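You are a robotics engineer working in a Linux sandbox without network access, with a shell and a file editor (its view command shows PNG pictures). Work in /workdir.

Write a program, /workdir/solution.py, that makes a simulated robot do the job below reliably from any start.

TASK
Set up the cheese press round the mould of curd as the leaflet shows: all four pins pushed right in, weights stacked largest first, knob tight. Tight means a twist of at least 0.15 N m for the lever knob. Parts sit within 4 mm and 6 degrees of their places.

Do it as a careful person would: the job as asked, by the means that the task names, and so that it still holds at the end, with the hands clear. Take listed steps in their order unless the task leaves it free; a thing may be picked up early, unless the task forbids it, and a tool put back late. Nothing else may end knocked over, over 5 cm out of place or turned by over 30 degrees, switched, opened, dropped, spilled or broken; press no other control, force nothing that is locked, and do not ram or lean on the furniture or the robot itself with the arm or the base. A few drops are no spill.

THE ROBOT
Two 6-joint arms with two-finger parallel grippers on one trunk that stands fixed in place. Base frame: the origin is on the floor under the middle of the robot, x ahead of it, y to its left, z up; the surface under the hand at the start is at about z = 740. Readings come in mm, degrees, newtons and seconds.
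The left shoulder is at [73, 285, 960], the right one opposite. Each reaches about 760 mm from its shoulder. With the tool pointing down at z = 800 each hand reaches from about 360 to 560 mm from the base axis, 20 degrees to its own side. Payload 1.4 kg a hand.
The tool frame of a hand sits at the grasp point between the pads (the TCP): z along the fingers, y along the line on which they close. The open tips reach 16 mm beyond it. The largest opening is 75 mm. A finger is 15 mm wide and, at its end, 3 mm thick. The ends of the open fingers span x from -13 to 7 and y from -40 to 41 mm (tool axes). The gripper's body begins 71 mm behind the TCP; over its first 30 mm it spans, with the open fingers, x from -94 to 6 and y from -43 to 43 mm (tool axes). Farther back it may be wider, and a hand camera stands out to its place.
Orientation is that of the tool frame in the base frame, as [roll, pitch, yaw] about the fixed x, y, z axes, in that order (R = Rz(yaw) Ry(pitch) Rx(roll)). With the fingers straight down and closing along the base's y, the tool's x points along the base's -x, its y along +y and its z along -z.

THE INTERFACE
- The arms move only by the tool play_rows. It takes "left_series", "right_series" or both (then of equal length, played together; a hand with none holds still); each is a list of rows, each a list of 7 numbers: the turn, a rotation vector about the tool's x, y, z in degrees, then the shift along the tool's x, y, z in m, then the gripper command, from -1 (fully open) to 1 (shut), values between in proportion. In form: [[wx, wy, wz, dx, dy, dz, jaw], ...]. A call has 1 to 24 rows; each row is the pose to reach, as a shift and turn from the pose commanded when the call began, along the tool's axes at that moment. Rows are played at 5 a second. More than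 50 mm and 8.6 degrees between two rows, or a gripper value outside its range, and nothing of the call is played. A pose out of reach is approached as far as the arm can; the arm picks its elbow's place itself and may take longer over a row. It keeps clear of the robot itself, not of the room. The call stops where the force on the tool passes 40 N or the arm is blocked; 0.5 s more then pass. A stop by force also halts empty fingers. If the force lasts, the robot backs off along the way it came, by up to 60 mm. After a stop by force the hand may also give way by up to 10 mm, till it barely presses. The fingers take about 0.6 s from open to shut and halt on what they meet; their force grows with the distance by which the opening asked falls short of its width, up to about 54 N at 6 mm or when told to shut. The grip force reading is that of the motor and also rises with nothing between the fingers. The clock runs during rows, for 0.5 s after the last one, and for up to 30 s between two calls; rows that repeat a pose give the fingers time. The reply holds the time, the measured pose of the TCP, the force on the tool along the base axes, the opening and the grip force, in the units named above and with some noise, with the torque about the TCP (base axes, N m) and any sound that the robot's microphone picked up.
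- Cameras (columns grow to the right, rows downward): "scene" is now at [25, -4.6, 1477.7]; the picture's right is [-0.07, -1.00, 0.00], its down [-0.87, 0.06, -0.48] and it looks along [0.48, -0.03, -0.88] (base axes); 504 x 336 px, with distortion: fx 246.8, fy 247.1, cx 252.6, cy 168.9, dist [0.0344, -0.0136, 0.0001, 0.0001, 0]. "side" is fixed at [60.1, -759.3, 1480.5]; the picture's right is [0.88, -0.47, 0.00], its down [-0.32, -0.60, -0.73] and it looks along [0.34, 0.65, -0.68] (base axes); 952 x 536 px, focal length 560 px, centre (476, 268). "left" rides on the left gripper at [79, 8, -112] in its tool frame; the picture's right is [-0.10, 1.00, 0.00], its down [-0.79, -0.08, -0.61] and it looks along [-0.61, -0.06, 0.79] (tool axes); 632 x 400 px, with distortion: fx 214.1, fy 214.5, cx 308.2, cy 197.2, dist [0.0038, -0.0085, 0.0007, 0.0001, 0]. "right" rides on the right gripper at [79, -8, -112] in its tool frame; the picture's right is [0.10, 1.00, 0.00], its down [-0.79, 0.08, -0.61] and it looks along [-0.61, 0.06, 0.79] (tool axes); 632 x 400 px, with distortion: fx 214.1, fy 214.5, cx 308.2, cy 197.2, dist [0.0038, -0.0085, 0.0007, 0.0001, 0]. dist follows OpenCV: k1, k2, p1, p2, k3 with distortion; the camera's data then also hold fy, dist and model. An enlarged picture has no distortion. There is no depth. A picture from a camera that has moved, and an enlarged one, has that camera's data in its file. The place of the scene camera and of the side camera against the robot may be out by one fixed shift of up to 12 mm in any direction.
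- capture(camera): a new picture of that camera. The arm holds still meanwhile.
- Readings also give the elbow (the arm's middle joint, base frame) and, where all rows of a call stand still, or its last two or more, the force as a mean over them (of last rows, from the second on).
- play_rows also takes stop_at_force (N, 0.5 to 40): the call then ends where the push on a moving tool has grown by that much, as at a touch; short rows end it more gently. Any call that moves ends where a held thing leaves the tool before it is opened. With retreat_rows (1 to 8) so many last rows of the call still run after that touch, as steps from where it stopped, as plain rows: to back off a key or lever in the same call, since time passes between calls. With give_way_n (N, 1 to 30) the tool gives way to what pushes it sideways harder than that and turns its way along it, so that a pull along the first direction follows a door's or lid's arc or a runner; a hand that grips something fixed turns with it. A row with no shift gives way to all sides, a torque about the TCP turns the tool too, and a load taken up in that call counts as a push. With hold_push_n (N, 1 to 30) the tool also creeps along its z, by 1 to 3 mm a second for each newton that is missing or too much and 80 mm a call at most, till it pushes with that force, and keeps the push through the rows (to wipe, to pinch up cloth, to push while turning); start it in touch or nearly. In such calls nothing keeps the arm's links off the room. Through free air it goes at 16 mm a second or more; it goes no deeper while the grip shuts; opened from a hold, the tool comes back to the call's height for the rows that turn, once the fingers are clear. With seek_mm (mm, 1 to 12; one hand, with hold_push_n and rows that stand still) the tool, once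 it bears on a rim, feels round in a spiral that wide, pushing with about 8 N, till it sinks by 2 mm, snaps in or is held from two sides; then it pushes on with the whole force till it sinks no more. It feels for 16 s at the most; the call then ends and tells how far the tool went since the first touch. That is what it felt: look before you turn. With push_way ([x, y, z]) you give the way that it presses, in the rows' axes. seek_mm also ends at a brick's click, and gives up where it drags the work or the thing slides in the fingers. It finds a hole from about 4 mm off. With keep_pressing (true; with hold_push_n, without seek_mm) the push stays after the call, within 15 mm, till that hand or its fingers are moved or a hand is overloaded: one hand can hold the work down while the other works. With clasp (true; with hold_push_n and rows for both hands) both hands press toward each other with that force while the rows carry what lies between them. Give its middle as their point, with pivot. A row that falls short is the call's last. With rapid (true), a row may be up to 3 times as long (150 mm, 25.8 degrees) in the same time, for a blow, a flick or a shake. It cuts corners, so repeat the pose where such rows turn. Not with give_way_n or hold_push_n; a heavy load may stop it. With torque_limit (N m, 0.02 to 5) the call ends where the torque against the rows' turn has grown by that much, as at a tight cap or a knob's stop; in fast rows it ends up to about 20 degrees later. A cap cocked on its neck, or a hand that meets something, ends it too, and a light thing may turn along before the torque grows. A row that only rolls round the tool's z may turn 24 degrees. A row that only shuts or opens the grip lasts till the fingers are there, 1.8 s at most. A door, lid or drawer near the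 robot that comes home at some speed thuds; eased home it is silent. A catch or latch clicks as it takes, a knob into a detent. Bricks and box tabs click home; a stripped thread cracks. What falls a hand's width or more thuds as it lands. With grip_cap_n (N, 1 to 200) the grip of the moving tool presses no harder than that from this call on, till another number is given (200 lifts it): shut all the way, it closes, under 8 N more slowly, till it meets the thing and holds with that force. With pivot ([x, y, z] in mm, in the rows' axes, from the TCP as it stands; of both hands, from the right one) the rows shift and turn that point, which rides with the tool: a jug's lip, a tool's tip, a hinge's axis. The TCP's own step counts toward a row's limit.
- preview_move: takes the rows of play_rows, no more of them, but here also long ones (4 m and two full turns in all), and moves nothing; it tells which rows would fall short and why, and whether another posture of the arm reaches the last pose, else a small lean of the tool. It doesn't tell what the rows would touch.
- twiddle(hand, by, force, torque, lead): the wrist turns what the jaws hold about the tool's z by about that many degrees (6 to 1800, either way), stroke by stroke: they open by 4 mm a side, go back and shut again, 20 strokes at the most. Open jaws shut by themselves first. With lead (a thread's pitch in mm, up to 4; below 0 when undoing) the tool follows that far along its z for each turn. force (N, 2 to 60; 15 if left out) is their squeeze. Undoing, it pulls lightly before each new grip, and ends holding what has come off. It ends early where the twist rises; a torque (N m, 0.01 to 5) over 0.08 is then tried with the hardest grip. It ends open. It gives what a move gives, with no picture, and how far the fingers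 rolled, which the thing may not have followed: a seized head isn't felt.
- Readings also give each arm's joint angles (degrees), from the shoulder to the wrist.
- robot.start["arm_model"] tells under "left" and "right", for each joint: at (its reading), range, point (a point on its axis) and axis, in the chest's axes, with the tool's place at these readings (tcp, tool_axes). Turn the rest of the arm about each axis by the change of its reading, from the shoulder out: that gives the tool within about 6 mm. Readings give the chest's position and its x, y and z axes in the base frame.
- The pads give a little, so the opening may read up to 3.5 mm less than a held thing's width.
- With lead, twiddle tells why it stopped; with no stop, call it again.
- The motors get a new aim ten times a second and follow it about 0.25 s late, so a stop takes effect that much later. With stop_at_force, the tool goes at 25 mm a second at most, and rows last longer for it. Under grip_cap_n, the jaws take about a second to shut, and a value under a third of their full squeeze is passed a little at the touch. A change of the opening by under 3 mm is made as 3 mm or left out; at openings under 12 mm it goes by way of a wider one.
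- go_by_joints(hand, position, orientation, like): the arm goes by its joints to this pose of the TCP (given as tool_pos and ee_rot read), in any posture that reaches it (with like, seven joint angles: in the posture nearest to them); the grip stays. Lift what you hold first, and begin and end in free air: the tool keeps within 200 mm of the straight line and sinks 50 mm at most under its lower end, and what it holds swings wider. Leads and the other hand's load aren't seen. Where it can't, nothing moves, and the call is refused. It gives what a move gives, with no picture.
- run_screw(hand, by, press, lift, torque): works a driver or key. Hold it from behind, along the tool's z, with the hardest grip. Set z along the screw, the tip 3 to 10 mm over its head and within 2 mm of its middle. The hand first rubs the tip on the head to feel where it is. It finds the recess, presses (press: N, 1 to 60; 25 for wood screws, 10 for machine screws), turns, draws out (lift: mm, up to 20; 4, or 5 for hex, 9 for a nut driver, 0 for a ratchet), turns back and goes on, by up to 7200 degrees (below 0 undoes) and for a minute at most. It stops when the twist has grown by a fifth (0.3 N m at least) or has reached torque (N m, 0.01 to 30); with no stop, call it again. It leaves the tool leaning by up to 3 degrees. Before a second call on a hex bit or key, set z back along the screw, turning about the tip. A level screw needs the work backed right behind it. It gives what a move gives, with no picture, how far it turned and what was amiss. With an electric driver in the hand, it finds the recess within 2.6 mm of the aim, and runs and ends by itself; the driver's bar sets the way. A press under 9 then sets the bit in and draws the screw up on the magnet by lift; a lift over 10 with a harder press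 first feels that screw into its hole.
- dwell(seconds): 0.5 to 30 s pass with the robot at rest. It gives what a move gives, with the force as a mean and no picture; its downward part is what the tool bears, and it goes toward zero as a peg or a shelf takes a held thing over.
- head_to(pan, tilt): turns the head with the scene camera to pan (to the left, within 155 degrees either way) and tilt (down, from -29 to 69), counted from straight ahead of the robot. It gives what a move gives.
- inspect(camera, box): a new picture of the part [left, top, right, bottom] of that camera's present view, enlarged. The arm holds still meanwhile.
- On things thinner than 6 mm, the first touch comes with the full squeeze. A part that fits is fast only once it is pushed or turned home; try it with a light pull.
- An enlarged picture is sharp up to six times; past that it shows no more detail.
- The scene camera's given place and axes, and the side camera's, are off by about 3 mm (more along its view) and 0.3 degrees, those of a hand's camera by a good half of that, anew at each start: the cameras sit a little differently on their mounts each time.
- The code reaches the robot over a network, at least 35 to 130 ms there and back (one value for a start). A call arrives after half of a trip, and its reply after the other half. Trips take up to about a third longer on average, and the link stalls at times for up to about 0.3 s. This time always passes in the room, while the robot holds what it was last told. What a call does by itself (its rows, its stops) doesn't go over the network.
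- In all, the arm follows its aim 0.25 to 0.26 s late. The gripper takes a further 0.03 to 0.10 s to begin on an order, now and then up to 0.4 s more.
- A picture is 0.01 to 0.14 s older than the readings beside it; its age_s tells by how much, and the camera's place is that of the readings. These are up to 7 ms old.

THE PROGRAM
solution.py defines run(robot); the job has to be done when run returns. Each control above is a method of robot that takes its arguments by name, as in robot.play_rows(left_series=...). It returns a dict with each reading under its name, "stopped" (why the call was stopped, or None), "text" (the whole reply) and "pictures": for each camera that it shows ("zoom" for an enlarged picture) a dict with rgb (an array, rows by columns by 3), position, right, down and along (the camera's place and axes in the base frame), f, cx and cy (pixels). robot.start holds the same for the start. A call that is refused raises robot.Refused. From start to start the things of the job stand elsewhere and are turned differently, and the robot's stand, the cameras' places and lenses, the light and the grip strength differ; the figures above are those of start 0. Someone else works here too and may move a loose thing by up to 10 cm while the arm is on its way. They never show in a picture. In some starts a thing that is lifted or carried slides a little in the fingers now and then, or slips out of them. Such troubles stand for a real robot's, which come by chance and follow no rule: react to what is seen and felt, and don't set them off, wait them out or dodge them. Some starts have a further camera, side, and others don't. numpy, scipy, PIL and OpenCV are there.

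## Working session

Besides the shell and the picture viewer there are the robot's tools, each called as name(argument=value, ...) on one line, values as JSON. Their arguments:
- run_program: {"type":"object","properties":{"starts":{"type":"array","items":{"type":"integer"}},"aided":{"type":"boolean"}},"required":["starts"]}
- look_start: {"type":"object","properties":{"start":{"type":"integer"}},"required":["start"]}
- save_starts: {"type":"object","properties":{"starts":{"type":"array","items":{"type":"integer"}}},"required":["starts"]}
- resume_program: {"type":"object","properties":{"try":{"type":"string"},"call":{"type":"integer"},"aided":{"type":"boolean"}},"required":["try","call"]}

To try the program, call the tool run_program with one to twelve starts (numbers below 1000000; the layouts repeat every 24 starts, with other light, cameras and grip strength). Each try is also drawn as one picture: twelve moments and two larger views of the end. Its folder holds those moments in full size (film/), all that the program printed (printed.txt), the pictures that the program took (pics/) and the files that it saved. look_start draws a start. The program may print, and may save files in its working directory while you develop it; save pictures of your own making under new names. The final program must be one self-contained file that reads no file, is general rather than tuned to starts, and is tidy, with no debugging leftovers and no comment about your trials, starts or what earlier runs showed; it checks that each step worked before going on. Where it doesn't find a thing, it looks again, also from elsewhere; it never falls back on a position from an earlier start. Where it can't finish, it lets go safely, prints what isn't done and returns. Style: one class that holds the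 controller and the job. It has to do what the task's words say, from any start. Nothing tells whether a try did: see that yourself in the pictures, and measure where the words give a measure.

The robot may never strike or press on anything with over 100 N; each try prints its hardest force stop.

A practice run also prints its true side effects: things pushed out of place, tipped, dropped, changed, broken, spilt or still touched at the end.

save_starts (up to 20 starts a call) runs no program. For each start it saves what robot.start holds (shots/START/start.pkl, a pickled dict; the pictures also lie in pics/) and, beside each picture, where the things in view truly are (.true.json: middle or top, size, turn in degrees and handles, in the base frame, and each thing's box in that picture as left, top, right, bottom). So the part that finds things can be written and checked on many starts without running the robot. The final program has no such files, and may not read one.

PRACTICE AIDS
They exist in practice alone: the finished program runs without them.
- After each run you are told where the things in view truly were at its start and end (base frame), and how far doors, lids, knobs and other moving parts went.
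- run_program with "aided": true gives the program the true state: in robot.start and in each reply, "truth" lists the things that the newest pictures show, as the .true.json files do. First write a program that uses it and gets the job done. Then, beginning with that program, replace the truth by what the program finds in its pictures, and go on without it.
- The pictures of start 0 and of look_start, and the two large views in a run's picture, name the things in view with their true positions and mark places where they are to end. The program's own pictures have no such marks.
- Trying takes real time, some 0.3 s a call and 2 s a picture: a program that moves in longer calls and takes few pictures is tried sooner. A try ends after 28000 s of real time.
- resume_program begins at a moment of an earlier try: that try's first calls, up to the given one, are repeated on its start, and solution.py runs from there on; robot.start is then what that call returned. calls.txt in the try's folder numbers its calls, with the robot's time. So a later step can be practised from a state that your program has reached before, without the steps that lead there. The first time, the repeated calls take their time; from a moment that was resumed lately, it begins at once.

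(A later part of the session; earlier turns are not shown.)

```bash
cd /workdir && cat src/h_job.py; cat dev.py mk.sh build.py sub.py lg.sh
```

```text
    def head_view(self, points=None):
        """A picture from the head, enlarged round the points if any are given."""
        if points is None:
            view = self.head = make_view(self.robot.capture(camera="scene")["pictures"]["scene"])
        else:
            box = zoom_box(self.head, points, 0.2)
            view = make_view(self.robot.inspect(camera="scene", box=box)["pictures"]["zoom"])
        return copy_at(view, self.head_fault @ view.pose)

    def table_views(self):
        for arm in self.arms:
            self.park(arm)
        self.note(self.robot.head_to(pan=0, tilt=60))
        return [self.head_view()] + [self.head_view(list(itertools.product((200, 800), (y - 250, y + 250), [TABLE])))
                                     for y in (-480, 480, 0)]

    def survey(self):
        """Finds the table and all that stands on it."""
        self.fixtures.append(Record(kind="unseen", form=SHAPES["unseen"], pose=pose()))
        views = self.table_views()
        self.fixtures.pop()
        self.table = table_outline(views)
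        for kind in ("frame", "leaflet", "lever", "bar", "pan", "mould", "follower", "full rack", *WEIGHTS, "plunger", "knob"):
            best = search(views, kind, self.things, self.table)
            thing = Record(name=kind, kind=kind, form=SHAPES[kind], mounted=False,
                           pose=best.pose if best.score > (0.45 if kind == "leaflet" else SURE) else None)
            if kind in MASS:
                self.parts[kind] = thing
            elif thing.pose is not None:
                self.fixtures.append(thing)
        shown, before = [thing for thing in self.things if thing.kind != "robot"], views[0].pose
        fit(views[1:], shown, [freedom(views, before[:3, 3], (0.3, 0.3, 0), (0, 0, 8))]
            + [freedom([thing], thing.pose[:3, 3], (0, 0, 3), (20, 20, 0)) for thing in shown], widths=(4, 4, 2.5, 2.5))
        self.head_fault = views[0].pose @ inverse(before)
        self.fixtures += strangers(views, self.things, self.table)
        rack = next((thing for thing in self.fixtures if thing.kind == "full rack"), None)
        for index, place in enumerate(RACK_PLACES):
            self.parts[f"pin{index}"] = Record(name=f"pin{index}", kind="pin", form=SHAPES["pin"], mounted=False,
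                                               pose=rack and rack.pose @ place)
        if rack:
            rack.kind, rack.form = "rack", SHAPES["rack"]
        for part in self.parts.values():
            if part.pose is None:
                self.find(part)

    def other_views(self):
        """Pictures of the table from a raised hand at several places."""
        for arm in self.arms:
            self.make_room(arm)
            for y, heading in ((150, 0), (450, -10), (600, -45), (-50, 25)):
                self.travel(arm, aim((380, arm.side * y, 1060), arm.side * heading, 5))
                yield self.look(arm)

    def sightings(self, seen):
        """Sets of pictures, each with the hands that hide things in it: the given ones, the head's, the hands'."""
        yield from seen
        yield self.table_views(), []
        yield from self.other_views()

    def find(self, part, *seen):
        """Searches the table for a part, from one place after another."""
        part.pose = None
        for views, hands in self.sightings(seen):
            best = search(views, part.kind, self.things + hands, self.table)
            if best.score > SURE:
                part.pose = best.pose
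                return
        raise Trouble(f"the {part.kind} is nowhere to be seen")

    # ---- handling a part

    def make_room(self, arm):
        for other in self.arms:
            if other is not arm:
                self.park(other)

    def load(self, arm, part=None):
        """Tells the controller what weight the hand bears."""
        mass = MASS[part.kind] if part else 0.0
        arm.drag.cov[12], arm.drag.cov[:, 12] = 0, 0
        arm.drag.mean[12], arm.drag.cov[12, 12] = mass, (0.3 * mass) ** 2
        if part:
            arm.centre = carry(arm.in_hand, MASS_CENTRE.get(part.kind, part.form.centre))

    def grip(self, part, plan):
        """Goes to a part, looks where it truly lies, and shuts the jaws on it."""
        arm = plan.arm
        self.make_room(arm)
        self.travel(arm, shifted(part.pose @ plan.grasp, -HOVER * plan.way), plan.opening)
        for height in (0.45 * HOVER, 0):
            seen = self.look(arm, part, seated=plan.seated)
            if part.support < 0.3 and not plan.seated:
                self.look(arm, part, [surroundings(part, part.form.centre)])
            if part.support < 0.3:
                self.find(part, seen)
                raise Trouble(f"the {part.kind} was not where it had been")
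            self.approach(arm, shifted(part.pose @ plan.grasp, -height * plan.way), plan.way, 5 if height else 1.5)
        self.set_jaws(arm, 0, grip_cap_n=200)
        if not -4.5 < arm.opening - plan.width < 3:
            self.set_jaws(arm, plan.opening)
            self.slide(arm, shifted(self.tool(arm), -HOVER * plan.way))
            raise Trouble(f"the {part.kind} did not come between the pads")
        arm.held, arm.in_hand, arm.width = part, inverse(plan.grasp), plan.width
        self.load(arm, part)

    def check_hold(self, arm, focus=None, spots=()):
        """Looks how the held part sits in the fingers."""
        self.look(arm, focus, spots)
        if arm.held.support < 0.25:
            raise Trouble(f"the {arm.held.kind} is not seen in the hand")

    def take(self, part, plan):
        self.grip(part, plan)
        self.slide(plan.arm, shifted(self.tool(plan.arm), HOVER * Z))
        self.check_hold(plan.arm)

    def let_go(self, arm, away, opening=None):
        """Hands the weight over to what the part rests on, opens the jaws and backs away."""
        self.load(arm)
        self.rest(arm, 2)
        arm.held = None
        self.set_jaws(arm, opening or arm.width + 12)
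        self.slide(arm, shifted(self.tool(arm), away))

    def lay(self, arm, goal):
        """Sets the held part down on the table."""
        part = arm.held
        self.travel(arm, shifted(goal, 30 * Z) @ inverse(arm.in_hand))
        self.check_hold(arm)
        self.approach(arm, shifted(goal, 4 * Z) @ inverse(arm.in_hand), -Z, 3)
        self.plunge(arm, -8 * Z)
        self.let_go(arm, HOVER * Z)
        part.pose = resting(part.kind, part.pose[:3, 3], bearing(part.pose[:, 0]))

    def on_table(self, points):
        return within(self.table, points, 25) & (points[..., 0] > 200)

    # ---- the frame

    def haul(self, frame, plan):
        """Lifts the frame just clear of the table and takes it through the places of the plan."""
        arm, before = plan.arm, frame.pose
        self.grip(frame, plan)
        change = frame.pose @ inverse(before)
        tools = [shifted(between(change @ place, place, min(k / 4, 1)), 10 * Z) @ plan.grasp
                 for k, place in enumerate(plan.places)]
        self.slide(arm, tools[0])
        for first in range(1, len(tools), 4):
            self.drive(arm, np.vstack([line(arm, a, b, 15) for a, b in zip(tools[first - 1:], tools[first:first + 4])]))
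        self.slide(arm, shifted(tools[-1], -14 * Z), free=False)
        self.let_go(arm, -HOVER * self.tool(arm)[:3, 2], plan.opening)
        frame.pose = resting("frame", frame.pose[:3, 3], bearing(frame.pose[:, 0]))
        seen = self.look(arm, frame, width=2.5)
        if frame.support < 0.3:
            self.find(frame, seen)

    def place_frame(self):
        """Stands the frame with its front to the robot where the hands reach all of it, clearing the way first."""
        frame = self.parts["frame"]
        stand = best_stand(self.arms, frame, self.others(frame))
        there = copy_at(frame, stand.pose)
        for part in stand.blocking:
            if part.kind in MASS:
                spots = free_spots(part, self.others(part) + [copy_at(frame, place) for place in stand.way[::3]] + [there],
                                   self.on_table)
                target = seat_of(part.name, {**self.parts, "frame": there}) if part.kind in ("bar", "lever") else None
                plan = best_relay(self.arms, part, target, self.others(part), spots, self.others(part, frame) + [there])
                if not plan:
                    raise Trouble(f"the {part.kind} can't be moved out of the way")
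                self.take(part, plan)
                self.lay(plan.arm, plan.goal)
        for _ in range(5):
            length, angle = apart(frame.pose, stand.pose)
            if length < 14 and angle < 5:
                break
            plan = best_haul(self.arms, frame, stand.pose, self.others(frame))
            if not plan:
                raise Trouble("the frame can't be moved")
            self.haul(frame, plan)
        frame.mounted = True

    # ---- fitting a part

    def aim_at(self, part, goal):
        """A part's seat as it now is, with the one of its poses that is nearest to the goal."""
        target = seat_of(part.name, self.parts)
        target.goal = min(target.goals, key=lambda place: apart(place, goal)[1])
        target.across = np.linalg.svd(target.way[None])[2][1:]
        target.leads = np.array(LEADS.get(part.kind, [(0, 0, 0)]), float)
        level = part.kind == "pin"
        target.run = unit(target.way - 0.45 * level * Z)  # a pin comes down to its hole, over the bar's edge
        target.slack = 7.0 if level else 3.0
        return target

    @staticmethod
    def short_of(part, target):
        """How far a part still has to go into its seat."""
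        return ((carry(target.goal, target.leads) - carry(part.pose, target.leads)) @ target.way).max()

    @staticmethod
    def tool_for(arm, target, short, aside=(0, 0)):
        return shifted(target.goal, aside @ target.across - short * target.way) @ inverse(arm.in_hand)

    def rub(self, arm, target, short, middle, size, force, phase=0.0, drag=0.4):
        """Presses the held part lightly on the rim and rubs it round in a spiral, so that it drops in where it fits."""
        out = np.sqrt(np.linspace(0, 1, 22))
        angle = 5 * np.pi * out + phase
        offsets = middle + size * out[:, None] * np.c_[np.cos(angle), np.sin(angle)]
        tools = np.array([self.tool_for(arm, target, short, aside) for aside in offsets])
        forces = force * (target.way + drag * unit(np.gradient(offsets, axis=0)) @ target.across)
        self.drive(arm, angles_for(arm, tools), (forces, carry(arm.in_hand, target.leads).mean(0)), free=False)

    def feed(self, arm, target, aside):
        """Takes the held part on into its seat, wriggling it where it sticks; gives how far it is short then."""
        short, wriggles = self.short_of(arm.held, target), 0
        while True:
            wanted = short - 25 if short > 27 else -1 - target.slack
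            self.slide(arm, self.tool_for(arm, target, wanted, aside), 5, free=False)
            short, last = self.short_of(arm.held, target), short
            if wanted < 0 and short < target.slack or last - short < 2.5 and wriggles == 3:
                return short
            if last - short < 2.5:
                wriggles += 1
                self.rub(arm, target, short - 3, aside, 1.5 + 0.7 * wriggles, 1.5 + 0.5 * wriggles, 2.0 * wriggles)
                short = self.short_of(arm.held, target)

    def line_up(self, arm, goal):
        """Holds the part just before its seat and looks closely at both."""
        part, target = arm.held, self.aim_at(arm.held, goal)
        self.run_up(arm, self.tool_for(arm, target, target.depth + 2 * target.slack), target.run)
        self.check_hold(arm, spots=[surroundings(part, lead) for lead in target.leads])
        return self.aim_at(part, goal)

    def insert(self, arm, goal):
        """Takes the held part to its seat and into it, feeling round about where it meets the rim."""
        part = arm.held
        target = self.aim_at(part, goal)
        self.travel(arm, self.tool_for(arm, target, target.depth + 25))
        self.check_hold(arm, None if part.kind in HIDING else self.parts["frame"])
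        for count, aside in enumerate(PECKS):
            target = self.line_up(arm, goal)
            inside = max(target.depth - 4, 1.5)
            self.approach(arm, self.tool_for(arm, target, target.depth + GATE, aside), target.run, 0.7,
                          carry(arm.in_hand, target.leads), 2)
            self.plunge(arm, target.way * (self.short_of(part, target) - max(target.depth - 7, -2)))
            for phase in (0, np.pi):
                if self.short_of(part, target) > inside:
                    self.rub(arm, target, target.depth - 1, aside, 2.5 + 0.2 * count, 2.0, phase + count)
            if self.short_of(part, target) < inside and self.feed(arm, target, aside) < target.slack:
                return target
            self.slide(arm, self.tool_for(arm, target, target.depth + target.slack + 2, aside), 6, free=False)
        raise Trouble(f"the {part.kind} does not go in")

    def carry_plan(self, part):
        """How to take a part to its seat; it is first laid elsewhere if it can't well get there as it lies."""
        target = seat_of(part.name, self.parts)
        plan = best_carry(self.arms, part, target, self.others(part))
        if not plan or plan.cost > 7:
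            spots = free_spots(part, self.others(part), self.on_table)
            relay = best_relay(self.arms, part, target, self.others(part), spots)
            if relay and (not plan or relay.cost + 2 < plan.cost):
                self.take(part, relay)
                self.lay(relay.arm, relay.goal)
                plan = best_carry(self.arms, part, target, self.others(part))
        if not plan:
            raise Trouble(f"no hand can take the {part.kind} to its place")
        return plan

    def leave_seated(self, arm, target):
        """Lets go of a part in its seat and tells whether it is then seen to sit there."""
        part = arm.held
        if part.kind == "pin":
            self.let_go(arm, -30 * target.way)
            self.slide(arm, shifted(self.tool(arm), 60 * Z - 15 * target.way))
        else:
            self.let_go(arm, -(target.depth + 25) * target.way)
        part.pose = target.goal
        self.look(arm, part, [surroundings(part, part.form.centre)] if part.form.radius < 45 else (), seated=True)
        if part.support < 0.25:
            self.find(part)
            raise Trouble(f"the {part.kind} did not stay in its place")
        goal = self.aim_at(part, part.pose).goal
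        tilt = angle_between(part.pose[:3, 2], goal[:3, 2])
        return self.short_of(part, target) < 3 and apart(part.pose, goal)[0] < 4.5 and tilt < 5

    def mount(self, name):
        """Takes a part to its seat, and grips and seats it anew if it isn't right in."""
        part = self.parts[name]
        plan = self.carry_plan(part)
        self.take(part, plan)
        for _ in range(3):
            target = self.insert(plan.arm, plan.goal)
            if name == "knob":
                self.start_thread(plan.arm)
            if self.leave_seated(plan.arm, target):
                part.pose, part.mounted = self.aim_at(part, part.pose).goal, True
                return
            plan.way, plan.seated = target.way, True
            self.grip(part, plan)
            self.slide(plan.arm, self.tool_for(plan.arm, target, target.depth + 25), 6, free=False)
        raise Trouble(f"the {part.kind} does not stay right in")

    # ---- the knob

    def start_thread(self, arm):
        """Turns the knob a little as it is held, pressing it lightly on the thread."""
        tool, centre = self.tool(arm), arm.held.pose[:3, 3]
        path = angles_for(arm, np.array([about(centre, -Z * angle) @ tool for angle in range(0, 31, 5)]))
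        self.drive(arm, path[:np.argmin(np.r_[leeway(arm, path) > 5, False]) or 1], (-2 * Z, PAD), free=False)

    def look_at_knob(self, arm):
        """Finds the knob's height on the spindle anew; gives how far it still stands above the weights."""
        knob = self.parts["knob"]
        self.look(arm, knob, [surroundings(knob, knob.form.centre)], seated=True)
        lever = self.parts["lever"].pose
        local = inverse(lever) @ knob.pose
        height = np.clip(local[2, 3], THREAD_END, THREAD_START)
        knob.pose = lever @ upright((SPINDLE, 0, height), bearing(local[:, 0]))
        return local[2, 3] - THREAD_END

    def tighten(self):
        """Screws the knob down stroke by stroke, till it is seen on the weights and twice resists a fresh grip."""
        knob = self.parts["knob"]
        stroke = best_stroke(self.arms, knob, self.others(knob))
        if not stroke:
            raise Trouble("no hand can turn the knob")
        arm, resisted = stroke.arm, 0
        self.make_room(arm)
        self.travel(arm, pose(knob.pose[:3, 3] + 30 * Z) @ stroke.tools[0], KNOB_OPENING)
        for count in range(60):
            if resisted or count % 4 == 0:
                gap = self.look_at_knob(arm)
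                if resisted >= 2 and gap < 4:
                    self.slide(arm, shifted(self.tool(arm), 35 * Z))
                    return
                self.slide(arm, pose(knob.pose[:3, 3]) @ stroke.tools[0])
            path = angles_for(arm, pose(knob.pose[:3, 3]) @ stroke.tools)
            self.set_jaws(arm, 0, grip_cap_n=20)
            if arm.opening < 26:
                raise Trouble("the knob did not come between the pads")
            resisted = resisted + 1 if self.drive(arm, path, free=False, torque_limit=TIGHT)["stopped"] else 0
            self.set_jaws(arm, KNOB_OPENING)
            self.drive(arm, path[np.linalg.norm(path - self.angles(arm), axis=1).argmin()::-1])
        raise Trouble("the knob does not get tight")

    # ---- the whole job

    def recover(self):
        """Backs the hands away after a mishap, lays down what they still hold and looks for what they lost."""
        for arm in self.arms:
            part = arm.held
            if part and arm.opening > arm.width - 5:
                self.slide(arm, shifted(self.tool(arm), -30 * Y if False else 40 * Z))
                self.check_hold(arm)
                plan = best_lay(arm, part, self.others(part), free_spots(part, self.others(part), self.on_table))
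                self.lay(arm, plan)
            elif part:
                arm.held = None
                self.load(arm)
                self.set_jaws(arm, 75)
                self.slide(arm, shifted(self.tool(arm), 40 * Z))
                self.find(part)

    def persist(self, step, *arguments):
        """Does a step, taking it up anew when it goes wrong."""
        for left in range(5, -1, -1):
            try:
                return step(*arguments)
            except Trouble as trouble:
                if not left or any(arm.held for arm in self.arms):
                    raise
                print(f"{trouble}; trying again")
import pickle,time,os,traceback,glob
from PIL import Image
np.set_printoptions(precision=1,suppress=True,linewidth=200)
NAMES={'press frame':'frame','whey pan':'pan','cheese mould':'mould','follower disc':'follower','guide bar':'bar','plunger rod':'plunger','press lever':'lever','steel pin':'pin','black weight':'black','red weight':'red','green weight':'green','yellow weight':'yellow','lever knob':'knob'}
T0=time.time(); LOG=open('log.txt','w',buffering=1)
import builtins
def log(*a): builtins.print('[%d %.0f]'%(Spy.n,time.time()-T0),*a,file=LOG)
class Spy:
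    n=0; truth=None; t=0; last=None
    def __init__(s,r): s.r=r; s.start=r.start; s.Refused=r.Refused; Spy.t=r.start.get('time_s')
    def __getattr__(s,k):
        def f(**kw):
            r=getattr(s.r,k)(**kw); Spy.n+=1; Spy.t=r.get('time_s',Spy.t)
            if 'left_force' in r: Spy.last={k:v for k,v in r.items() if k!='pictures'}
            if r.get('pictures') and 'truth' in r: Spy.truth=r['truth']
            if r.get('stopped') or 'out of reach' in r.get('text',''): log('STOPPED',r.get('stopped'),[l for l in r['text'].split('\n') if not l.startswith(('left_','right_','chest','head','time'))])
            for l in r.get('text','').split('\n'):
                if 'sound' in l.lower() or 'heard' in l.lower(): log('SOUND',l[:200])
            return r
        return f
def overlay(view,things,screens,k=1.5):
    im=cv2.resize(np.clip(view.rgb,0,255).astype(np.uint8),None,fx=k,fy=k,interpolation=cv2.INTER_CUBIC)
    e=visible_edges(view,things,screens,gap=3)
    for p,c in zip(e.pixel,e.contrast):
        q=np.round((p+.5)*k-.5).astype(int); im[q[1]:q[1]+1,q[0]:q[0]+1]=(0,255,0) if c.any() else (255,0,255)
    return cv2.resize(im,(948,600))
def wrap_method(name,after=None,before=None):
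    old=getattr(CheesePress,name)
    def f(self,*a,**k):
        b=before and before(self,*a,**k)
        r=old(self,*a,**k)
        try: after and after(self,r,b,*a,**k)
        except Exception as e: log('DEVERR',name,repr(e))
        return r
    setattr(CheesePress,name,f)
def slim(t): return Record(kind=t.kind,name=getattr(t,'name',t.kind),pose=t.pose.copy(),mounted=getattr(t,'mounted',False))
def rel(t):
    f=[u for u in Spy.truth if u['name']=='press frame']
    return carry(inverse(upright((*f[0]['centre'][:2],740),f[0]['yaw'])),t['centre']) if f else t['centre']
def pre_look(self,arm,*a,**k):
    for t in self.things: t.seen=0; t.support=0
    return self.tool(arm),arm.held and arm.in_hand.copy(),[slim(t) for t in self.things if t.kind not in UNMODELLED]
def post_look(self,r,b,arm,focus=None,spots=(),seated=False,width=1.0):
    views,(hand,)=r; shown=[t for t in self.things if t.kind not in UNMODELLED]
    Image.fromarray(np.hstack([overlay(v,shown,[hand]) for v in views[-3:]] if len(views)<4 else [overlay(v,shown,[hand]) for v in (views[0],views[1],views[3])])).save('L%04d.jpg'%Spy.n,quality=88)
    pickle.dump(dict(views=[Record(**{**vars(v),'rgb':v.rgb.astype(np.uint8),'slopes':{}}) for v in views],hand=hand.pose,opening=arm.opening,before=b,things=[slim(t) for t in shown],held=arm.held and arm.held.name,truth=Spy.truth,link=arm.link),open('L%04d.pkl'%Spy.n,'wb'))
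    m='look %s hand %s %s'%(arm.name[0],hand.pose[:3,3]-b[0][:3,3],turn_of(hand.pose@inverse(b[0])))
    if arm.held: d=arm.in_hand@inverse(b[1]); m+=' held %s %s'%(carry(d,PAD)-PAD,turn_of(d))
    if focus: o=[t for t in b[2] if t.name==focus.name][0]; m+=' focus %s %s'%(focus.pose[:3,3]-o.pose[:3,3],turn_of(focus.pose@inverse(o.pose)))
    if seated and Spy.truth: m+=' TRUE %s est %s'%([(rel(t),t['tilt']) for t in Spy.truth if NAMES[t['name']]==focus.kind and t['centre'][2]>765][-1:],carry(inverse(self.parts['frame'].pose),carry(focus.pose,focus.form.centre)))
    log(m,' '.join('%s:%d/%.2f'%(getattr(t,'name',t.kind)[:4],t.seen,t.support) for t in shown if t.kind=='frame' or t is focus or t is arm.held))
wrap_method('look',post_look,pre_look)
wrap_method('grip',lambda s,r,b,part,plan:log('gripped',part.name,plan.arm.name,'opening',plan.arm.opening,'width',plan.width,'cost %.1f'%plan.cost,'tilt %.0f'%angle_between(s.tool(plan.arm)[:3,2],-Z),'q',plan.arm.motor.round()))
QUIET=[1]; PECKS=PECKS[:4]
wrap_method('run_up',lambda s,r,b,arm,tool,way:QUIET[0] or log('  run_up',carry(tool,PAD)-carry(s.tool(arm),PAD),turn_of(tool@inverse(s.tool(arm))),'m %.2f'%arm.drag.mean[12]))
def st(s,arm,target): return 'short %.1f lat %s F %s'%(s.short_of(arm.held,target),((carry(arm.held.pose,target.leads)-carry(target.goal,target.leads))@target.across.T).ravel(),np.array(Spy.last[arm.name+'_force']))+' rot %s'%turn_of(arm.held.pose@inverse(target.goal))
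wrap_method('feed',lambda s,r,b,arm,target,aside:log(' fed',st(s,arm,target)))
def tg(s,arm): return s.aim_at(arm.held,arm.held.pose)
def near(s,arm): return arm.held and arm.held.kind!='frame' and apart(tg(s,arm).goal,arm.held.pose)[0]<100
wrap_method('plunge',lambda s,r,b,arm,*a:near(s,arm) and log('   plunged depth',tg(s,arm).depth,st(s,arm,tg(s,arm))),lambda s,arm,*a:near(s,arm) and log('   gate',st(s,arm,tg(s,arm))))
wrap_method('travel',lambda s,r,b,arm,tool,*a:log('travel',arm.name,tool[:3,3].round(),'miss',tool[:3,3]-s.tool(arm)[:3,3],'m %.2f'%arm.drag.mean[12]))
wrap_method('leave_seated',lambda s,r,b,*a:log('SEATED',r))
wrap_method('haul',lambda s,r,b,frame,plan:log('HAULED',frame.pose[:2,3],bearing(frame.pose[:,0]),'wanted',plan.places[-1][:2,3],bearing(plan.places[-1][:,0])))
wrap_method('rub',lambda s,r,b,arm,target,*a:log('   rubbed',st(s,arm,target)),lambda s,arm,target,*a:log('   stuck %.1f'%s.short_of(arm.held,target)))
def save(job,tag):
    d={k:v for k,v in vars(job).items() if k!='robot'}
    for v in [job.head]+[a.lens for a in job.arms]:
        if v: v.slopes={}
    pickle.dump((Spy.n,d),open('S%04d_%s.pkl'%(Spy.n,tag),'wb')); log('==== state',tag,'t',Spy.t)
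def begin(robot,state=None):
    robot=Spy(robot)
    if not state: return CheesePress(robot)
    job=CheesePress.__new__(CheesePress); Spy.n,d=pickle.load(open(state,'rb')); vars(job).update(d); job.robot=robot
    for t in [*job.parts.values(),*job.fixtures]: t.form=SHAPES.get(t.kind,t.form)
    return job
def world(job): log('WORLD',' '.join('%s(%.0f,%.0f,%.0f)'%(t.kind,*carry(t.pose,t.form.centre)[:2],bearing(t.pose[:,0])) for t in job.things))
def print(*a): log('PRINT',*a)
log('wall',time.strftime('%H:%M:%S'),'cpus',os.cpu_count(),os.getcwd())
def go(robot,state=None,stop=None):
    job=begin(robot,state)
    try:
        if not state: job.persist(job.survey); world(job); log('head',job.head_fault[:3,3],[a.lens_shift for a in job.arms]); save(job,'frame')
        if not job.parts['frame'].mounted: job.persist(job.place_frame); world(job)
        for n in ORDER:
            if job.parts[n].mounted: continue
            save(job,n)
            if n==stop: break
            job.persist(job.mount,n)
        else:
            save(job,'tighten')
            if stop!='tighten': job.persist(job.tighten); save(job,'end')
    except Exception: log(traceback.format_exc())
    import resource; log('RSS',resource.getrusage(0).ru_maxrss//1024,'cpu %.0f'%time.process_time())
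    return job
JL=open('joints.pkl','wb')
_play=CheesePress.play
def play(self,arm,commands,**k):
    m0=arm.motor.copy(); r=_play(self,arm,commands,**k)
    pickle.dump(dict(n=Spy.n,arm=arm.name,m0=m0,cmds=np.array(commands),m1=angles_for(arm,self.read_pose(r,arm)),drag=arm.drag.mean.copy(),F=r[arm.name+'_force'],M=r[arm.name+'_moment'],t=r['time_s'],q=r[arm.name+'_joint angles'],op=r[arm.name+'_opening']),JL); JL.flush()
    return r
CheesePress.play=play
_note=CheesePress.note
def note(self,reply,mover=None,path=()):
    if mover: pickle.dump(dict(want=path[-1].copy()),JL)
    return _note(self,reply,mover,path)
CheesePress.note=note
#!/bin/bash
# usage: mk.sh [state.pkl|-] [stop]
s=${1:--}; [ "$s" = "-" ] && s=None || s="'/workdir/$s'"
echo "def run(robot): go(robot,$s,'$2')" > /workdir/d2.py
cd /workdir && python build.py dev.py d2.py
import sys,glob
parts=[open(f).read() for f in sorted(glob.glob('/workdir/src/*.py'))]
src=''.join(parts)
for f in sys.argv[1:]: src+='\n\n'+open(f).read()
open('/workdir/solution.py','w').write(src); compile(src,'solution.py','exec'); print(src.count('\n'),'lines')
def rd(f): return open(f if '.' in f and f[1]!='_' else 'src/'+f).read()
def wr(f,s): open(f if '.' in f and f[1]!='_' else 'src/'+f,'w').write(s)
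def sub(f,a,b,n=1):
    s=rd(f); assert s.count(a)>=1,(f,a); wr(f,s.replace(a,b) if n==0 else s.replace(a,b,n))
def cut(f,a,b,new):
    s=rd(f); i=s.index(a); j=s.index(b,i+1) if b else len(s); wr(f,s[:i]+new+s[j:])
A,B,C,D,P,F,G,H='a_geom.py','b_parts.py','c_vision.py','d_arm.py','e_plan.py','f_search.py','g_control.py','h_job.py'
#!/bin/bash
# lg.sh RUN [grep -v patterns]
for d in runs/$1_*; do echo "## $d"; grep -v -E "travel|wall${2:+|$2}" $d/log.txt | sed -e 's/array//g' -e 's/  */ /g' -e 's/\[ /[/g' -e 's/ \]/]/g' | cut -c1-${W:-200}; done
```

```bash
cd /workdir && cat fake.py; ls; ls runs | tail -20; cat t25.py show.py | head -60
```

```text
"""offline kinematic stand-in: python fake.py layout|state.pkl ..."""
import sys,time,traceback
from lib import *
for _f in ('g_control','h_job'): pass
exec(open('src/g_control.py').read()+open('src/h_job.py').read())
st=pickle.load(open('shots/0/start.pkl','rb'))
class Fake(CheesePress):
    def __init__(s,arg):
        s.out=[]; s.rows=0
        if arg.endswith('.pkl'):
            vars(s).update(pickle.load(open(arg,'rb'))[1])
            for t in [*s.parts.values(),*s.fixtures]: t.form=SHAPES.get(t.kind,t.form)
        else:
            s.parts,s.fixtures=true_world(int(arg)); fr=s.parts['frame'].pose[:3,3]
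            s.fixtures.append(Record(kind='leaflet',form=SHAPES['leaflet'],pose=upright(fr+(170,0,0))))
            x0=s.parts['lever'].pose[0,3]-40; y=fr[1]+30
            s.table=np.array([[-1,0,x0],[1,0,-898],[0,1,-(y+620)],[0,-1,y-700]],float)
            s.arms=[make_arm(h,st['arm_model'][h],np.array(st['chest position'])) for h in('left','right')]
            for arm in s.arms:
                arm.motor=arm.link=angles_for(arm,aim((60,arm.side*560,980),arm.side*90,10))
                arm.opening,arm.jaw,arm.held,arm.centre=75.,-1.,None,np.zeros(3)
        for arm in s.arms: arm.faults.mean[:]=0
    def drive(s,arm,path,*a,**k):
        if not np.isfinite(path).all(): raise Trouble('cant reach')
        lw=leeway(arm,path).min()
        if lw<2: s.out.append('[LIMIT %.0f %s]'%(lw,sys._getframe(2).f_code.co_name))
        arm.motor=arm.link=path[-1].copy(); s.rows+=len(path)+4
        if arm.jaw<1: arm.opening=(1-arm.jaw)*37.5
        if arm.held: arm.held.pose=s.tool(arm)@arm.in_hand
    def plunge(s,arm,shift): s.drive(arm,line(arm,s.tool(arm),shifted(s.tool(arm),shift),1.6))
    def look(s,arm,*a,**k):
        for t in s.things: t.support=1; t.seen=100
        return [],[]
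    def grip(s,part,plan):
        s.out.append('%s:%s%d/%.1f'%(part.name[:4],plan.arm.name[0].upper(),round(tilt_of(part.pose@plan.grasp)),plan.cost)); s.w=plan.width
        return super().grip(part,plan)
    def set_jaws(s,arm,o,*a,**k):
        super().set_jaws(arm,o,*a,**k)
        if o==0: arm.opening=s.w
    def lay(s,arm,goal,*a):
        s.out.append('>(%d,%d,%d)'%(*goal[:2,3],bearing(goal[:,0]))); return super().lay(arm,goal,*a)
    def haul(s,frame,plan):
        r=super().haul(frame,plan); s.out.append('>(%d,%d,%d)'%(*frame.pose[:2,3],bearing(frame.pose[:,0]))); return r
def main(arg):
    t0=time.time(); j=Fake(arg)
    try:
        if not j.parts['frame'].mounted: j.place_frame()
        for n in ORDER:
            if not j.parts[n].mounted: j.mount(n)
        s=best_stroke(j.arms,j.parts['knob'],j.others(j.parts['knob'])); j.out.append('stroke %s%d/%d'%(s.arm.name[0],len(s.tools),tilt_of(s.tools[0])) if s else 'NOSTROKE')
    except Trouble as t:
        j.out.append('FAIL %s @%s'%(t,'/'.join(f.name for f in traceback.extract_tb(t.__traceback__)[1:])))
        tb=t.__traceback__
        while tb.tb_next: tb=tb.tb_next
        j.loc=tb.tb_frame.f_locals
    print(arg.split('/')[-2] if '/' in arg else arg,' '.join(j.out),'| %.0fs cpu, %.0fs sim'%(time.time()-t0,j.rows/5),flush=True)
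    return j
if __name__=='__main__':
    for a in sys.argv[1:]: main(a)
D.pkl
S.pkl
S2.pkl
an1.py
ba.py
build.py
bv.py
d1.py
d2.py
d3.py
d4.py
d5.py
d6.py
d7.py
dev.py
dims.py
e.py
fake.py
jl.py
kin.py
leaf.pkl
lg.sh
lib.py
meas.py
mem.txt
mk.sh
mont.py
o1.txt
pics
res.pkl
runs
shots
show.py
solution.py
src
start0
sub.py
t1.py
t10.py
t11.py
t12.py
t13.py
t14.py
t15.py
t16.py
t17.py
t18.py
t19.py
t2.py
t20.py
t21.py
t22.py
t23.py
t24.py
t25.py
t3.py
t4.py
t5.py
t6.py
t7.py
t8.py
t9.py
truths.txt
v
026_start6
027_start0
028_start0
029_start0
030_start0
031_start0
032_start0
033_start0
034_start0
035_start25
035_start26
035_start27
035_start28
035_start30
035_start31
035_start32
035_start34
036_start0
037_start0
038_start0
from show import *
out=[]
for f in sorted(glob.glob('runs/035_start32/L*.pkl')+glob.glob('runs/035_start28/L*.pkl')+glob.glob('runs/030_start0/L*.pkl')+glob.glob('runs/025_start0/L*.pkl')):
    d=load(f)
    if not (d['held'] or '').startswith('pin') or not d['truth']: continue
    p=[t for t in d['things'] if t.name==d['held']][0]
    T=[t for t in d['truth'] if 'pin' in t['name']]
    if not T: continue
    t=min(T,key=lambda t:np.linalg.norm(t['centre']-p.pose[:3,3]))
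    b=[x for x in d['before'][2] if x.name==d['held']][0]
    print(f[5:-4],len(d['views']),'pitch before %.1f after %.1f'%(np.degrees(np.arcsin(b.pose[2,0])),np.degrees(np.arcsin(p.pose[2,0]))),'true',t['tilt'],t['foot_top_z'],'err',p.pose[:3,3]-t['centre'])
    if len(d['views'])>1:
        v=d['views'][-1]; c=project(v,carry(p.pose,(5,0,0)))[0]
        out.append(draw(v,d['things'],[d['handthing']],k=2,crop=[c[0]-70,max(c[1]-140,0),c[0]+70,max(c[1]-140,0)+230],gap=3))
mont(out[:10],'v/a.png',5,1)
from lib import *
def load(f):
    d=pickle.load(open(f,'rb'))
    for v in d['views']: v.rgb=v.rgb.astype(np.float32)
    for t in d['things']+d['before'][2]: t.form=SHAPES[t.kind]
    d['handthing']=Record(form=hand_shape(d['opening']),pose=d['hand'])
    return d
if __name__=='__main__':
    ims=[]
    for a in sys.argv[2:]:
        n,*c=a.split(':'); d=load('runs/%s/L%04d.pkl'%(glob.glob('runs/%03d_*'%int(sys.argv[1]))[0][5:],int(n)))
        v=d['views'][int(c[0]) if c else -1]
        crop=list(map(int,c[1].split(','))) if len(c)>1 else None
        k=2 if crop is None else min(int(1300/(crop[2]-crop[0])),5)
        ims.append(draw(v,d['things'],[d['handthing']],k=k,crop=crop,gap=3))
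    mont(ims,'v/a.png',1 if len(ims)<3 else 2,1 if len(ims)<3 else .7)
```

View /workdir/start0/pics/000_side.png

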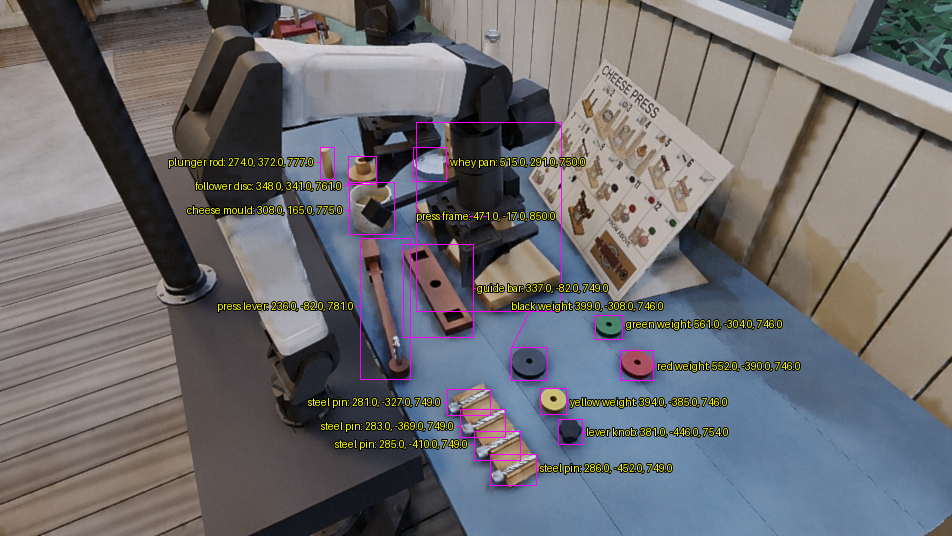

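```bash
cd /workdir && cat jl.py && for s in 30 31; do grep -v wall runs/035_start$s/log.txt | head -30 | cut -c1-220; done
```

```text
from lib import *
def rows(r):
    r=str(r); p='runs/%03d_start%s/joints.pkl'%(int(r.split('.')[0]),r.split('.')[1] if '.' in r else '*')
    f=open(glob.glob(p)[0],'rb'); out=[]
    while True:
        try: d=pickle.load(f)
        except EOFError: return out
        if 'want' in d: out[-1].update(d)
        else: out.append(d)
_st=pickle.load(open('shots/0/start.pkl','rb')); ARMS={h:make_arm(h,_st['arm_model'][h],np.array(_st['chest position'])) for h in('left','right')}
if __name__=='__main__':
    f=lambda a:' '.join('%5.1f'%x for x in a)
    for d in rows(sys.argv[1]):
        if int(sys.argv[2])<=d['n']<=int(sys.argv[3]):
            a=ARMS[d['arm']]; c,m,m0=tool_at(a,d['cmds'][-1]),tool_at(a,d['m1']),tool_at(a,d['m0'])
            print(d['n'],len(d['cmds']),'moved',f(m[:3,3]-m0[:3,3]),'|lead',f(c[:3,3]-m[:3,3]),'%.1f'%apart(c,m)[1],'|jl',f(d['cmds'][-1]-d['m1']),'F',d['F'],'m %.2f'%d['drag'][12],d['op'])
[1 8] travel left [ 60. 560. 980.] miss [-1.9 -0.4 -0.9] m 0.00
[2 15] travel right [  60. -560.  980.] miss [ 1.1 -0.2  0.7] m 0.00
[7 84] WORLD frame(527,-59,79) lever(273,-77,-89) bar(354,-140,96) pan(641,237,-0) mould(442,181,-0) follower(570,372,-0) black(435,-317,0) red(621,-372,0) green(547,-315,-0) yellow(505,-442,0) plunger(343,339,0) knob(51
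[7 84] head [ 0.8  5.5 -3.9] [array([-1.7,  1.4,  1.8]), array([ 3.3, -0.8, -3.1])]
[7 84] ==== state frame t 10.7
[9 239] travel right [273. -80. 816.] miss [2.8 1.1 3.4] m 0.00
[10 242] look r hand [-10.2 -10.3  -3.8] [-0.3  1.6 -1.4] focus [-0.7 -0.2  0. ] [0.  0.  0.1] fram:226/0.87 leve:209/0.88
[12 251] look r hand [-0.2 -0.6 -0.1] [-0.1 -0.  -0. ] focus [-0.1 -0.3  0. ] [ 0.  0. -0.] fram:204/0.88 leve:218/0.86
[14 259] gripped lever right opening 15.6 width 16 cost 5.5 tilt 15 q [ 47.  26. 113.  29.  10. -45.]
[16 268] look r hand [1.9 1.  2. ] [ 0.4 -0.3 -0.2] held [-0.4 -0.6 -0.2] [ 0.  -0.2  0.2] fram:227/0.84 leve:148/0.91
[18 288] travel right [ 359. -628.  791.] miss [ 0.1  0.4 -3.1] m 0.14
[19 290] look r hand [4.4 4.7 2.8] [-0.3 -0.4  0.3] held [0.1 0.7 0.3] [ 0.3  0.1 -0.2] fram:0/0.00 leve:150/0.90
[26 325] travel right [ 354. -144.  816.] miss [1.5 1.8 3.9] m 0.00
[27 328] look r hand [0.4 0.9 1. ] [ 0.4  0.1 -0.1] focus [1.5 0.6 0. ] [0.  0.  0.1] fram:604/0.78 bar:289/0.82
[29 334] look r hand [ 0.  -0.3  0.1] [-0.  0. -0.] focus [-0.3 -0.   0. ] [ 0.  0. -0.] fram:515/0.77 bar:327/0.82
[31 344] gripped bar right opening 49.4 width 50 cost 4.1 tilt 20 q [ 27.  30. 107.  36.  17. -70.]
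[33 352] look r hand [1.3 0.7 1.5] [ 0.3 -0.3  0.1] held [-1.1 -0.8 -0.4] [-0.2  0.1  0.1] fram:694/0.75 bar:362/0.80
[35 370] travel right [ 507. -537.  790.] miss [ 1.9 -3.3  1.8] m 0.10
[36 372] look r hand [ 1.6 -0.2  0.4] [ 1.5 -0.6 -0.3] held [ 1.8  1.4 -0.3] [-0.4 -0.2  0.2] fram:0/0.00 bar:369/0.82
[42 406] travel right [488.   6. 905.] miss [2.1 2.7 4.1] m 0.00
[43 409] look r hand [ 3.2  0.1 -0.7] [-0.9  0.1  0. ] focus [-0.6 -1.3  0. ] [ 0.   0.  -0.6] fram:836/0.75
[45 416] look r hand [-0.  -0.5  0.1] [0.  0.1 0. ] focus [-0.3 -0.1  0. ] [ 0.   0.  -0.1] fram:859/0.73
[47 428] gripped frame right opening 23.8 width 24 cost 9.1 tilt 50 q [ 41.  45.  61.  36. -39.  39.]
[51 460] STOPPED stopped in row 9 (right hand): the arm was blocked; the commanded pose is now the measured one ["right joints allow a turn about the tool's z of: [140.0, -100.0]", 'stops so far: 1', 'stopped in row 9 (r
[51 460] Traceback (most recent call last):
  File "solution.py", line 1893, in go
    if not job.parts['frame'].mounted: job.persist(job.place_frame); world(job)
                                       ~~~~~~~~~~~^^^^^^^^^^^^^^^^^
  File "solution.py", line 1804, in persist
    return step(*arguments)
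[1 6] travel left [ 60. 560. 980.] miss [ 0.3 -1.1  0.3] m 0.00
[2 12] travel right [  60. -560.  980.] miss [-0.6 -0.1 -0.1] m 0.00
[12 144] WORLD frame(479,240,-89) lever(231,277,-92) bar(347,225,92) pan(609,494,0) mould(351,511,0) follower(437,637,0) black(390,31,-0) red(546,-137,-0) green(496,34,-0) yellow(462,-136,-0) plunger(364,428,0) knob(569,
[12 144] head [-9.4 -6.2 -9.8] [array([-0.1, -0.4,  1.1]), array([2.5, 0.2, 0.9])]
[12 144] ==== state frame t 41.5
[14 221] travel left [347. 227. 816.] miss [ 4.9 -0.4  3.6] m 0.00
[15 224] look l hand [-6.4 -4.4  0.4] [-2.4 -4.4 -1.5] focus [-0.2  0.7  0. ] [0.  0.  0.1] fram:491/0.74 bar:270/0.88
[17 231] look l hand [-0.5  1.1 -0.7] [-0.   0.1  0. ] focus [ 0.2 -0.3  0. ] [ 0.  0. -0.] fram:388/0.72 bar:343/0.84
[19 240] gripped bar left opening 49.3 width 50 cost 4.0 tilt 15 q [-14.  29. 110.  42. -13.  72.]
[21 248] look l hand [ 2.3 -0.3  2.1] [-0.  -0.5  0.1] held [-0.4 -0.7 -1.1] [ 0.4  0.1 -0.1] fram:500/0.77 bar:351/0.78
[23 274] travel left [239. 598. 790.] miss [-0.8  1.5  0.1] m 0.11
[24 276] look l hand [-14.1   0.1  -2.3] [-1.  -0.6  0. ] held [-2.  -1.1  0.6] [-0.2 -0.   0.1] fram:0/0.00 bar:348/0.86
[30 307] travel left [429. 184. 905.] miss [ 0.5 -0.4  1.2] m 0.00
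[31 311] look l hand [ 2.8 -1.5  1.9] [ 0.8 -0.2 -0.1] focus [ 0.2 -0.2  0. ] [0.  0.  0.1] fram:832/0.69
[33 318] look l hand [0.6 0.2 0.6] [ 0.1 -0.2  0.1] focus [-0.3 -0.5  0. ] [ 0.   0.  -0.1] fram:877/0.70
[35 328] gripped frame left opening 23.9 width 24 cost 1.1 tilt 49 q [-20.  18. 110.   9.  17. -16.]
[38 349] STOPPED stopped in row 5 (left hand): the arm was blocked; the commanded pose is now the measured one ["left joints allow a turn about the tool's z of: [100.0, -140.0]", 'stops so far: 1', 'stopped in row 5 (lef
[38 349] Traceback (most recent call last):
  File "solution.py", line 1893, in go
    if not job.parts['frame'].mounted: job.persist(job.place_frame); world(job)
                                       ~~~~~~~~~~~^^^^^^^^^^^^^^^^^
  File "solution.py", line 1804, in persist
    return step(*arguments)
  File "solution.py", line 1615, in place_frame
    self.haul(frame, plan)
    ~~~~~~~~~^^^^^^^^^^^^^
  File "solution.py", line 1841, in f
    r=old(self,*a,**k)
  File "solution.py", line 1586, in haul
    self.slide(arm, shifted(tools[-1], -14 * Z), free=False)
```

```bash
cd /workdir && python jl.py 35.30 46 52; echo; python jl.py 35.31 34 39; echo; python jl.py 35.32 30 60 | head -24
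```

```text
46 9 moved  18.6  -3.5 -15.4 |lead   7.7   1.8  -4.3 0.9 |jl  -0.6   1.2  -0.9  -1.4   0.9  -0.6 F [-7.3, -6.8, 0.1] m 0.00 70.4
47 6 moved   0.2   0.1   1.1 |lead   2.5   0.4   4.5 1.0 |jl  -0.2  -0.5   0.2  -0.7   0.2  -0.1 F [-1.0, 0.5, -0.5] m 0.00 23.8
48 4 moved   1.1  -2.1   4.9 |lead  25.4  -0.6  94.8 12.0 |jl  -0.4  -6.4  -3.4  -2.9  -4.5  -3.1 F [-1.9, -1.1, -14.6] m 1.00 23.8
49 9 moved -61.0   0.4   6.5 |lead  27.9   2.5  78.9 12.4 |jl  -0.5  -5.9  -1.3  -6.5  -4.3  -4.1 F [7.1, 9.7, -12.1] m 1.00 23.8
50 9 moved -23.1 -10.8  -0.1 |lead  38.6  15.3  99.4 18.9 |jl  -0.4  -5.9  -1.6 -11.7  -2.2  -4.1 F [8.0, 7.5, -11.9] m 1.01 23.8

34 9 moved  19.0  -0.4 -15.3 |lead   8.9  -1.7   2.0 1.1 |jl   0.3   1.0  -1.3  -0.9  -0.3   0.4 F [-6.1, 1.9, 1.0] m 0.00 70.5
35 6 moved  -0.1  -0.5   0.1 |lead   2.5  -0.4   3.9 0.7 |jl   0.0  -0.2  -0.4   0.0   0.2  -0.1 F [-1.4, 1.1, 0.5] m 0.00 23.9
36 5 moved  -4.1  -3.8   6.1 |lead  48.6  -4.5  88.2 16.5 |jl  -0.2  -5.0  -4.4  -7.1   4.7   2.4 F [-0.9, 1.2, -16.5] m 1.00 23.9
37 9 moved -38.5  45.3   8.7 |lead  49.0  -0.5  76.9 19.0 |jl   0.4  -4.9  -2.2 -10.1  -0.8   4.5 F [6.8, -2.9, -12.7] m 1.12 23.9

31 9 moved  20.1  -2.1 -13.0 |lead   7.8  -3.0   0.2 1.2 |jl   0.4   1.1  -1.1  -1.1  -1.0   0.5 F [-7.7, 2.3, 0.7] m 0.00 70.3
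32 6 moved  -0.0  -0.4   0.4 |lead   3.5  -0.6   4.2 0.9 |jl   0.1  -0.2  -0.4  -0.3  -0.0  -0.1 F [1.6, -1.5, 0.7] m 0.00 24.1
33 5 moved  -1.0  -1.4   5.6 |lead  43.4  -7.2  93.9 16.2 |jl   0.1  -5.5  -4.0  -6.9   3.6   2.4 F [0.5, -0.5, -16.5] m 1.00 24.1
34 9 moved -55.2   0.6  11.3 |lead  26.0   4.6  62.0 12.7 |jl  -0.4  -5.0  -1.1  -5.3   7.5   2.2 F [8.1, -3.5, -13.1] m 1.12 24.1
35 5 moved  -3.0   3.3 -14.0 |lead  30.0   1.8  39.1 10.9 |jl  -0.2  -1.3  -1.1  -7.5   6.8   2.8 F [-0.2, -1.1, -5.8] m 1.12 24.1
36 3 moved  -3.3   0.0  -2.7 |lead   5.5  -0.4   8.1 2.4 |jl  -0.0  -0.6  -0.2  -1.0   1.1  -0.5 F [3.1, -2.4, -1.6] m 0.00 24.1
37 6 moved   0.6  -0.8   0.8 |lead   1.7   0.3   4.5 1.2 |jl  -0.0  -0.6   0.3  -0.6   0.6  -0.2 F [2.2, -0.7, -0.3] m 0.00 69.9
38 8 moved -38.2  -6.9  43.5 |lead  -6.3   4.2   1.4 0.9 |jl  -0.5  -1.3   1.1   0.8   1.1  -0.5 F [5.3, -3.3, -0.4] m 0.00 69.9
40 20 moved 229.9 275.7 -93.8 |lead   6.1   2.1  -4.6 1.4 |jl   0.3   1.3  -0.8  -1.4  -0.9   0.6 F [-11.0, -3.3, 0.7] m 0.00 30.0
42 10 moved   1.3   4.2 -29.9 |lead  -6.8   4.0 -18.5 1.4 |jl   0.3   1.3   1.3  -1.4   0.6   0.6 F [0.4, -0.1, 2.7] m 0.00 30.0
44 10 moved  -0.6  -1.7 -27.8 |lead  -6.2   4.5 -15.8 1.3 |jl   0.3   1.2   1.1  -1.4   0.9   0.4 F [-0.6, -0.6, 1.6] m 0.00 30.0
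45 10 moved   1.0   1.1   3.8 |lead  -6.4   3.7 -18.1 1.6 |jl   0.2   1.6   0.5  -0.8   0.8   0.6 F [1.9, 1.3, 3.0] m 0.00 30.0
46 6 moved   0.9  -1.3   0.5 |lead  -0.1   1.2   0.1 0.2 |jl   0.1  -0.0   0.1  -0.2  -0.1  -0.1 F [-2.5, -1.2, 0.5] m 0.00 2.2
47 8 moved  -0.6  -0.8  50.4 |lead  12.5   3.7  35.6 4.3 |jl   0.1  -2.8  -1.1  -0.3  -0.0   0.1 F [-1.6, -1.1, -5.8] m 0.12 2.2
50 27 moved -250.0 -216.0   6.9 |lead   1.2  -6.6  -0.7 1.7 |jl  -0.5   0.4   0.6  -2.4  -1.0  -0.5 F [1.9, 1.3, 1.5] m 0.13 2.2
52 9 moved   1.1  -1.0 -14.1 |lead   4.2   3.9  -3.0 1.9 |jl   0.4   0.5   1.0  -2.9   0.7   0.6 F [0.6, -0.9, 3.3] m 0.14 2.2
55 10 moved   0.2   1.1  -3.7 |lead   4.9   3.1  -3.0 1.6 |jl   0.3   0.8   0.3  -2.1   0.6   0.8 F [0.7, -0.3, 2.4] m 0.14 2.2
56 10 moved   1.4  -1.0  -0.3 |lead   3.9   4.1  -2.9 1.8 |jl   0.3   0.4   0.8  -2.3   1.0   0.6 F [-0.3, -1.0, 2.1] m 0.14 2.2
57 8 moved   0.0   0.4  -9.8 |lead   3.6   3.7  -2.9 1.7 |jl   0.2   0.5   0.7  -2.3   1.0   0.5 F [0.4, 0.1, 3.0] m 0.14 2.2
58 4 moved  -0.4  -1.9   0.1 |lead   0.4  -0.9  -6.5 0.8 |jl  -0.5   1.2   0.7  -2.4   0.9  -0.1 F [1.1, 3.0, 5.7] m 0.14 2.2
59 3 moved   0.8   0.7   0.1 |lead   1.3  -1.8   4.2 0.8 |jl  -0.2  -0.8   0.1  -0.1  -0.0  -0.1 F [2.6, -0.3, -0.8] m 0.00 2.2
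60 6 moved  -0.5  -0.8   0.3 |lead   2.6  -0.3   4.0 0.9 |jl   0.1  -0.7   0.1  -0.4   0.0  -0.2 F [2.1, -0.5, -2.2] m 0.00 15.2
```

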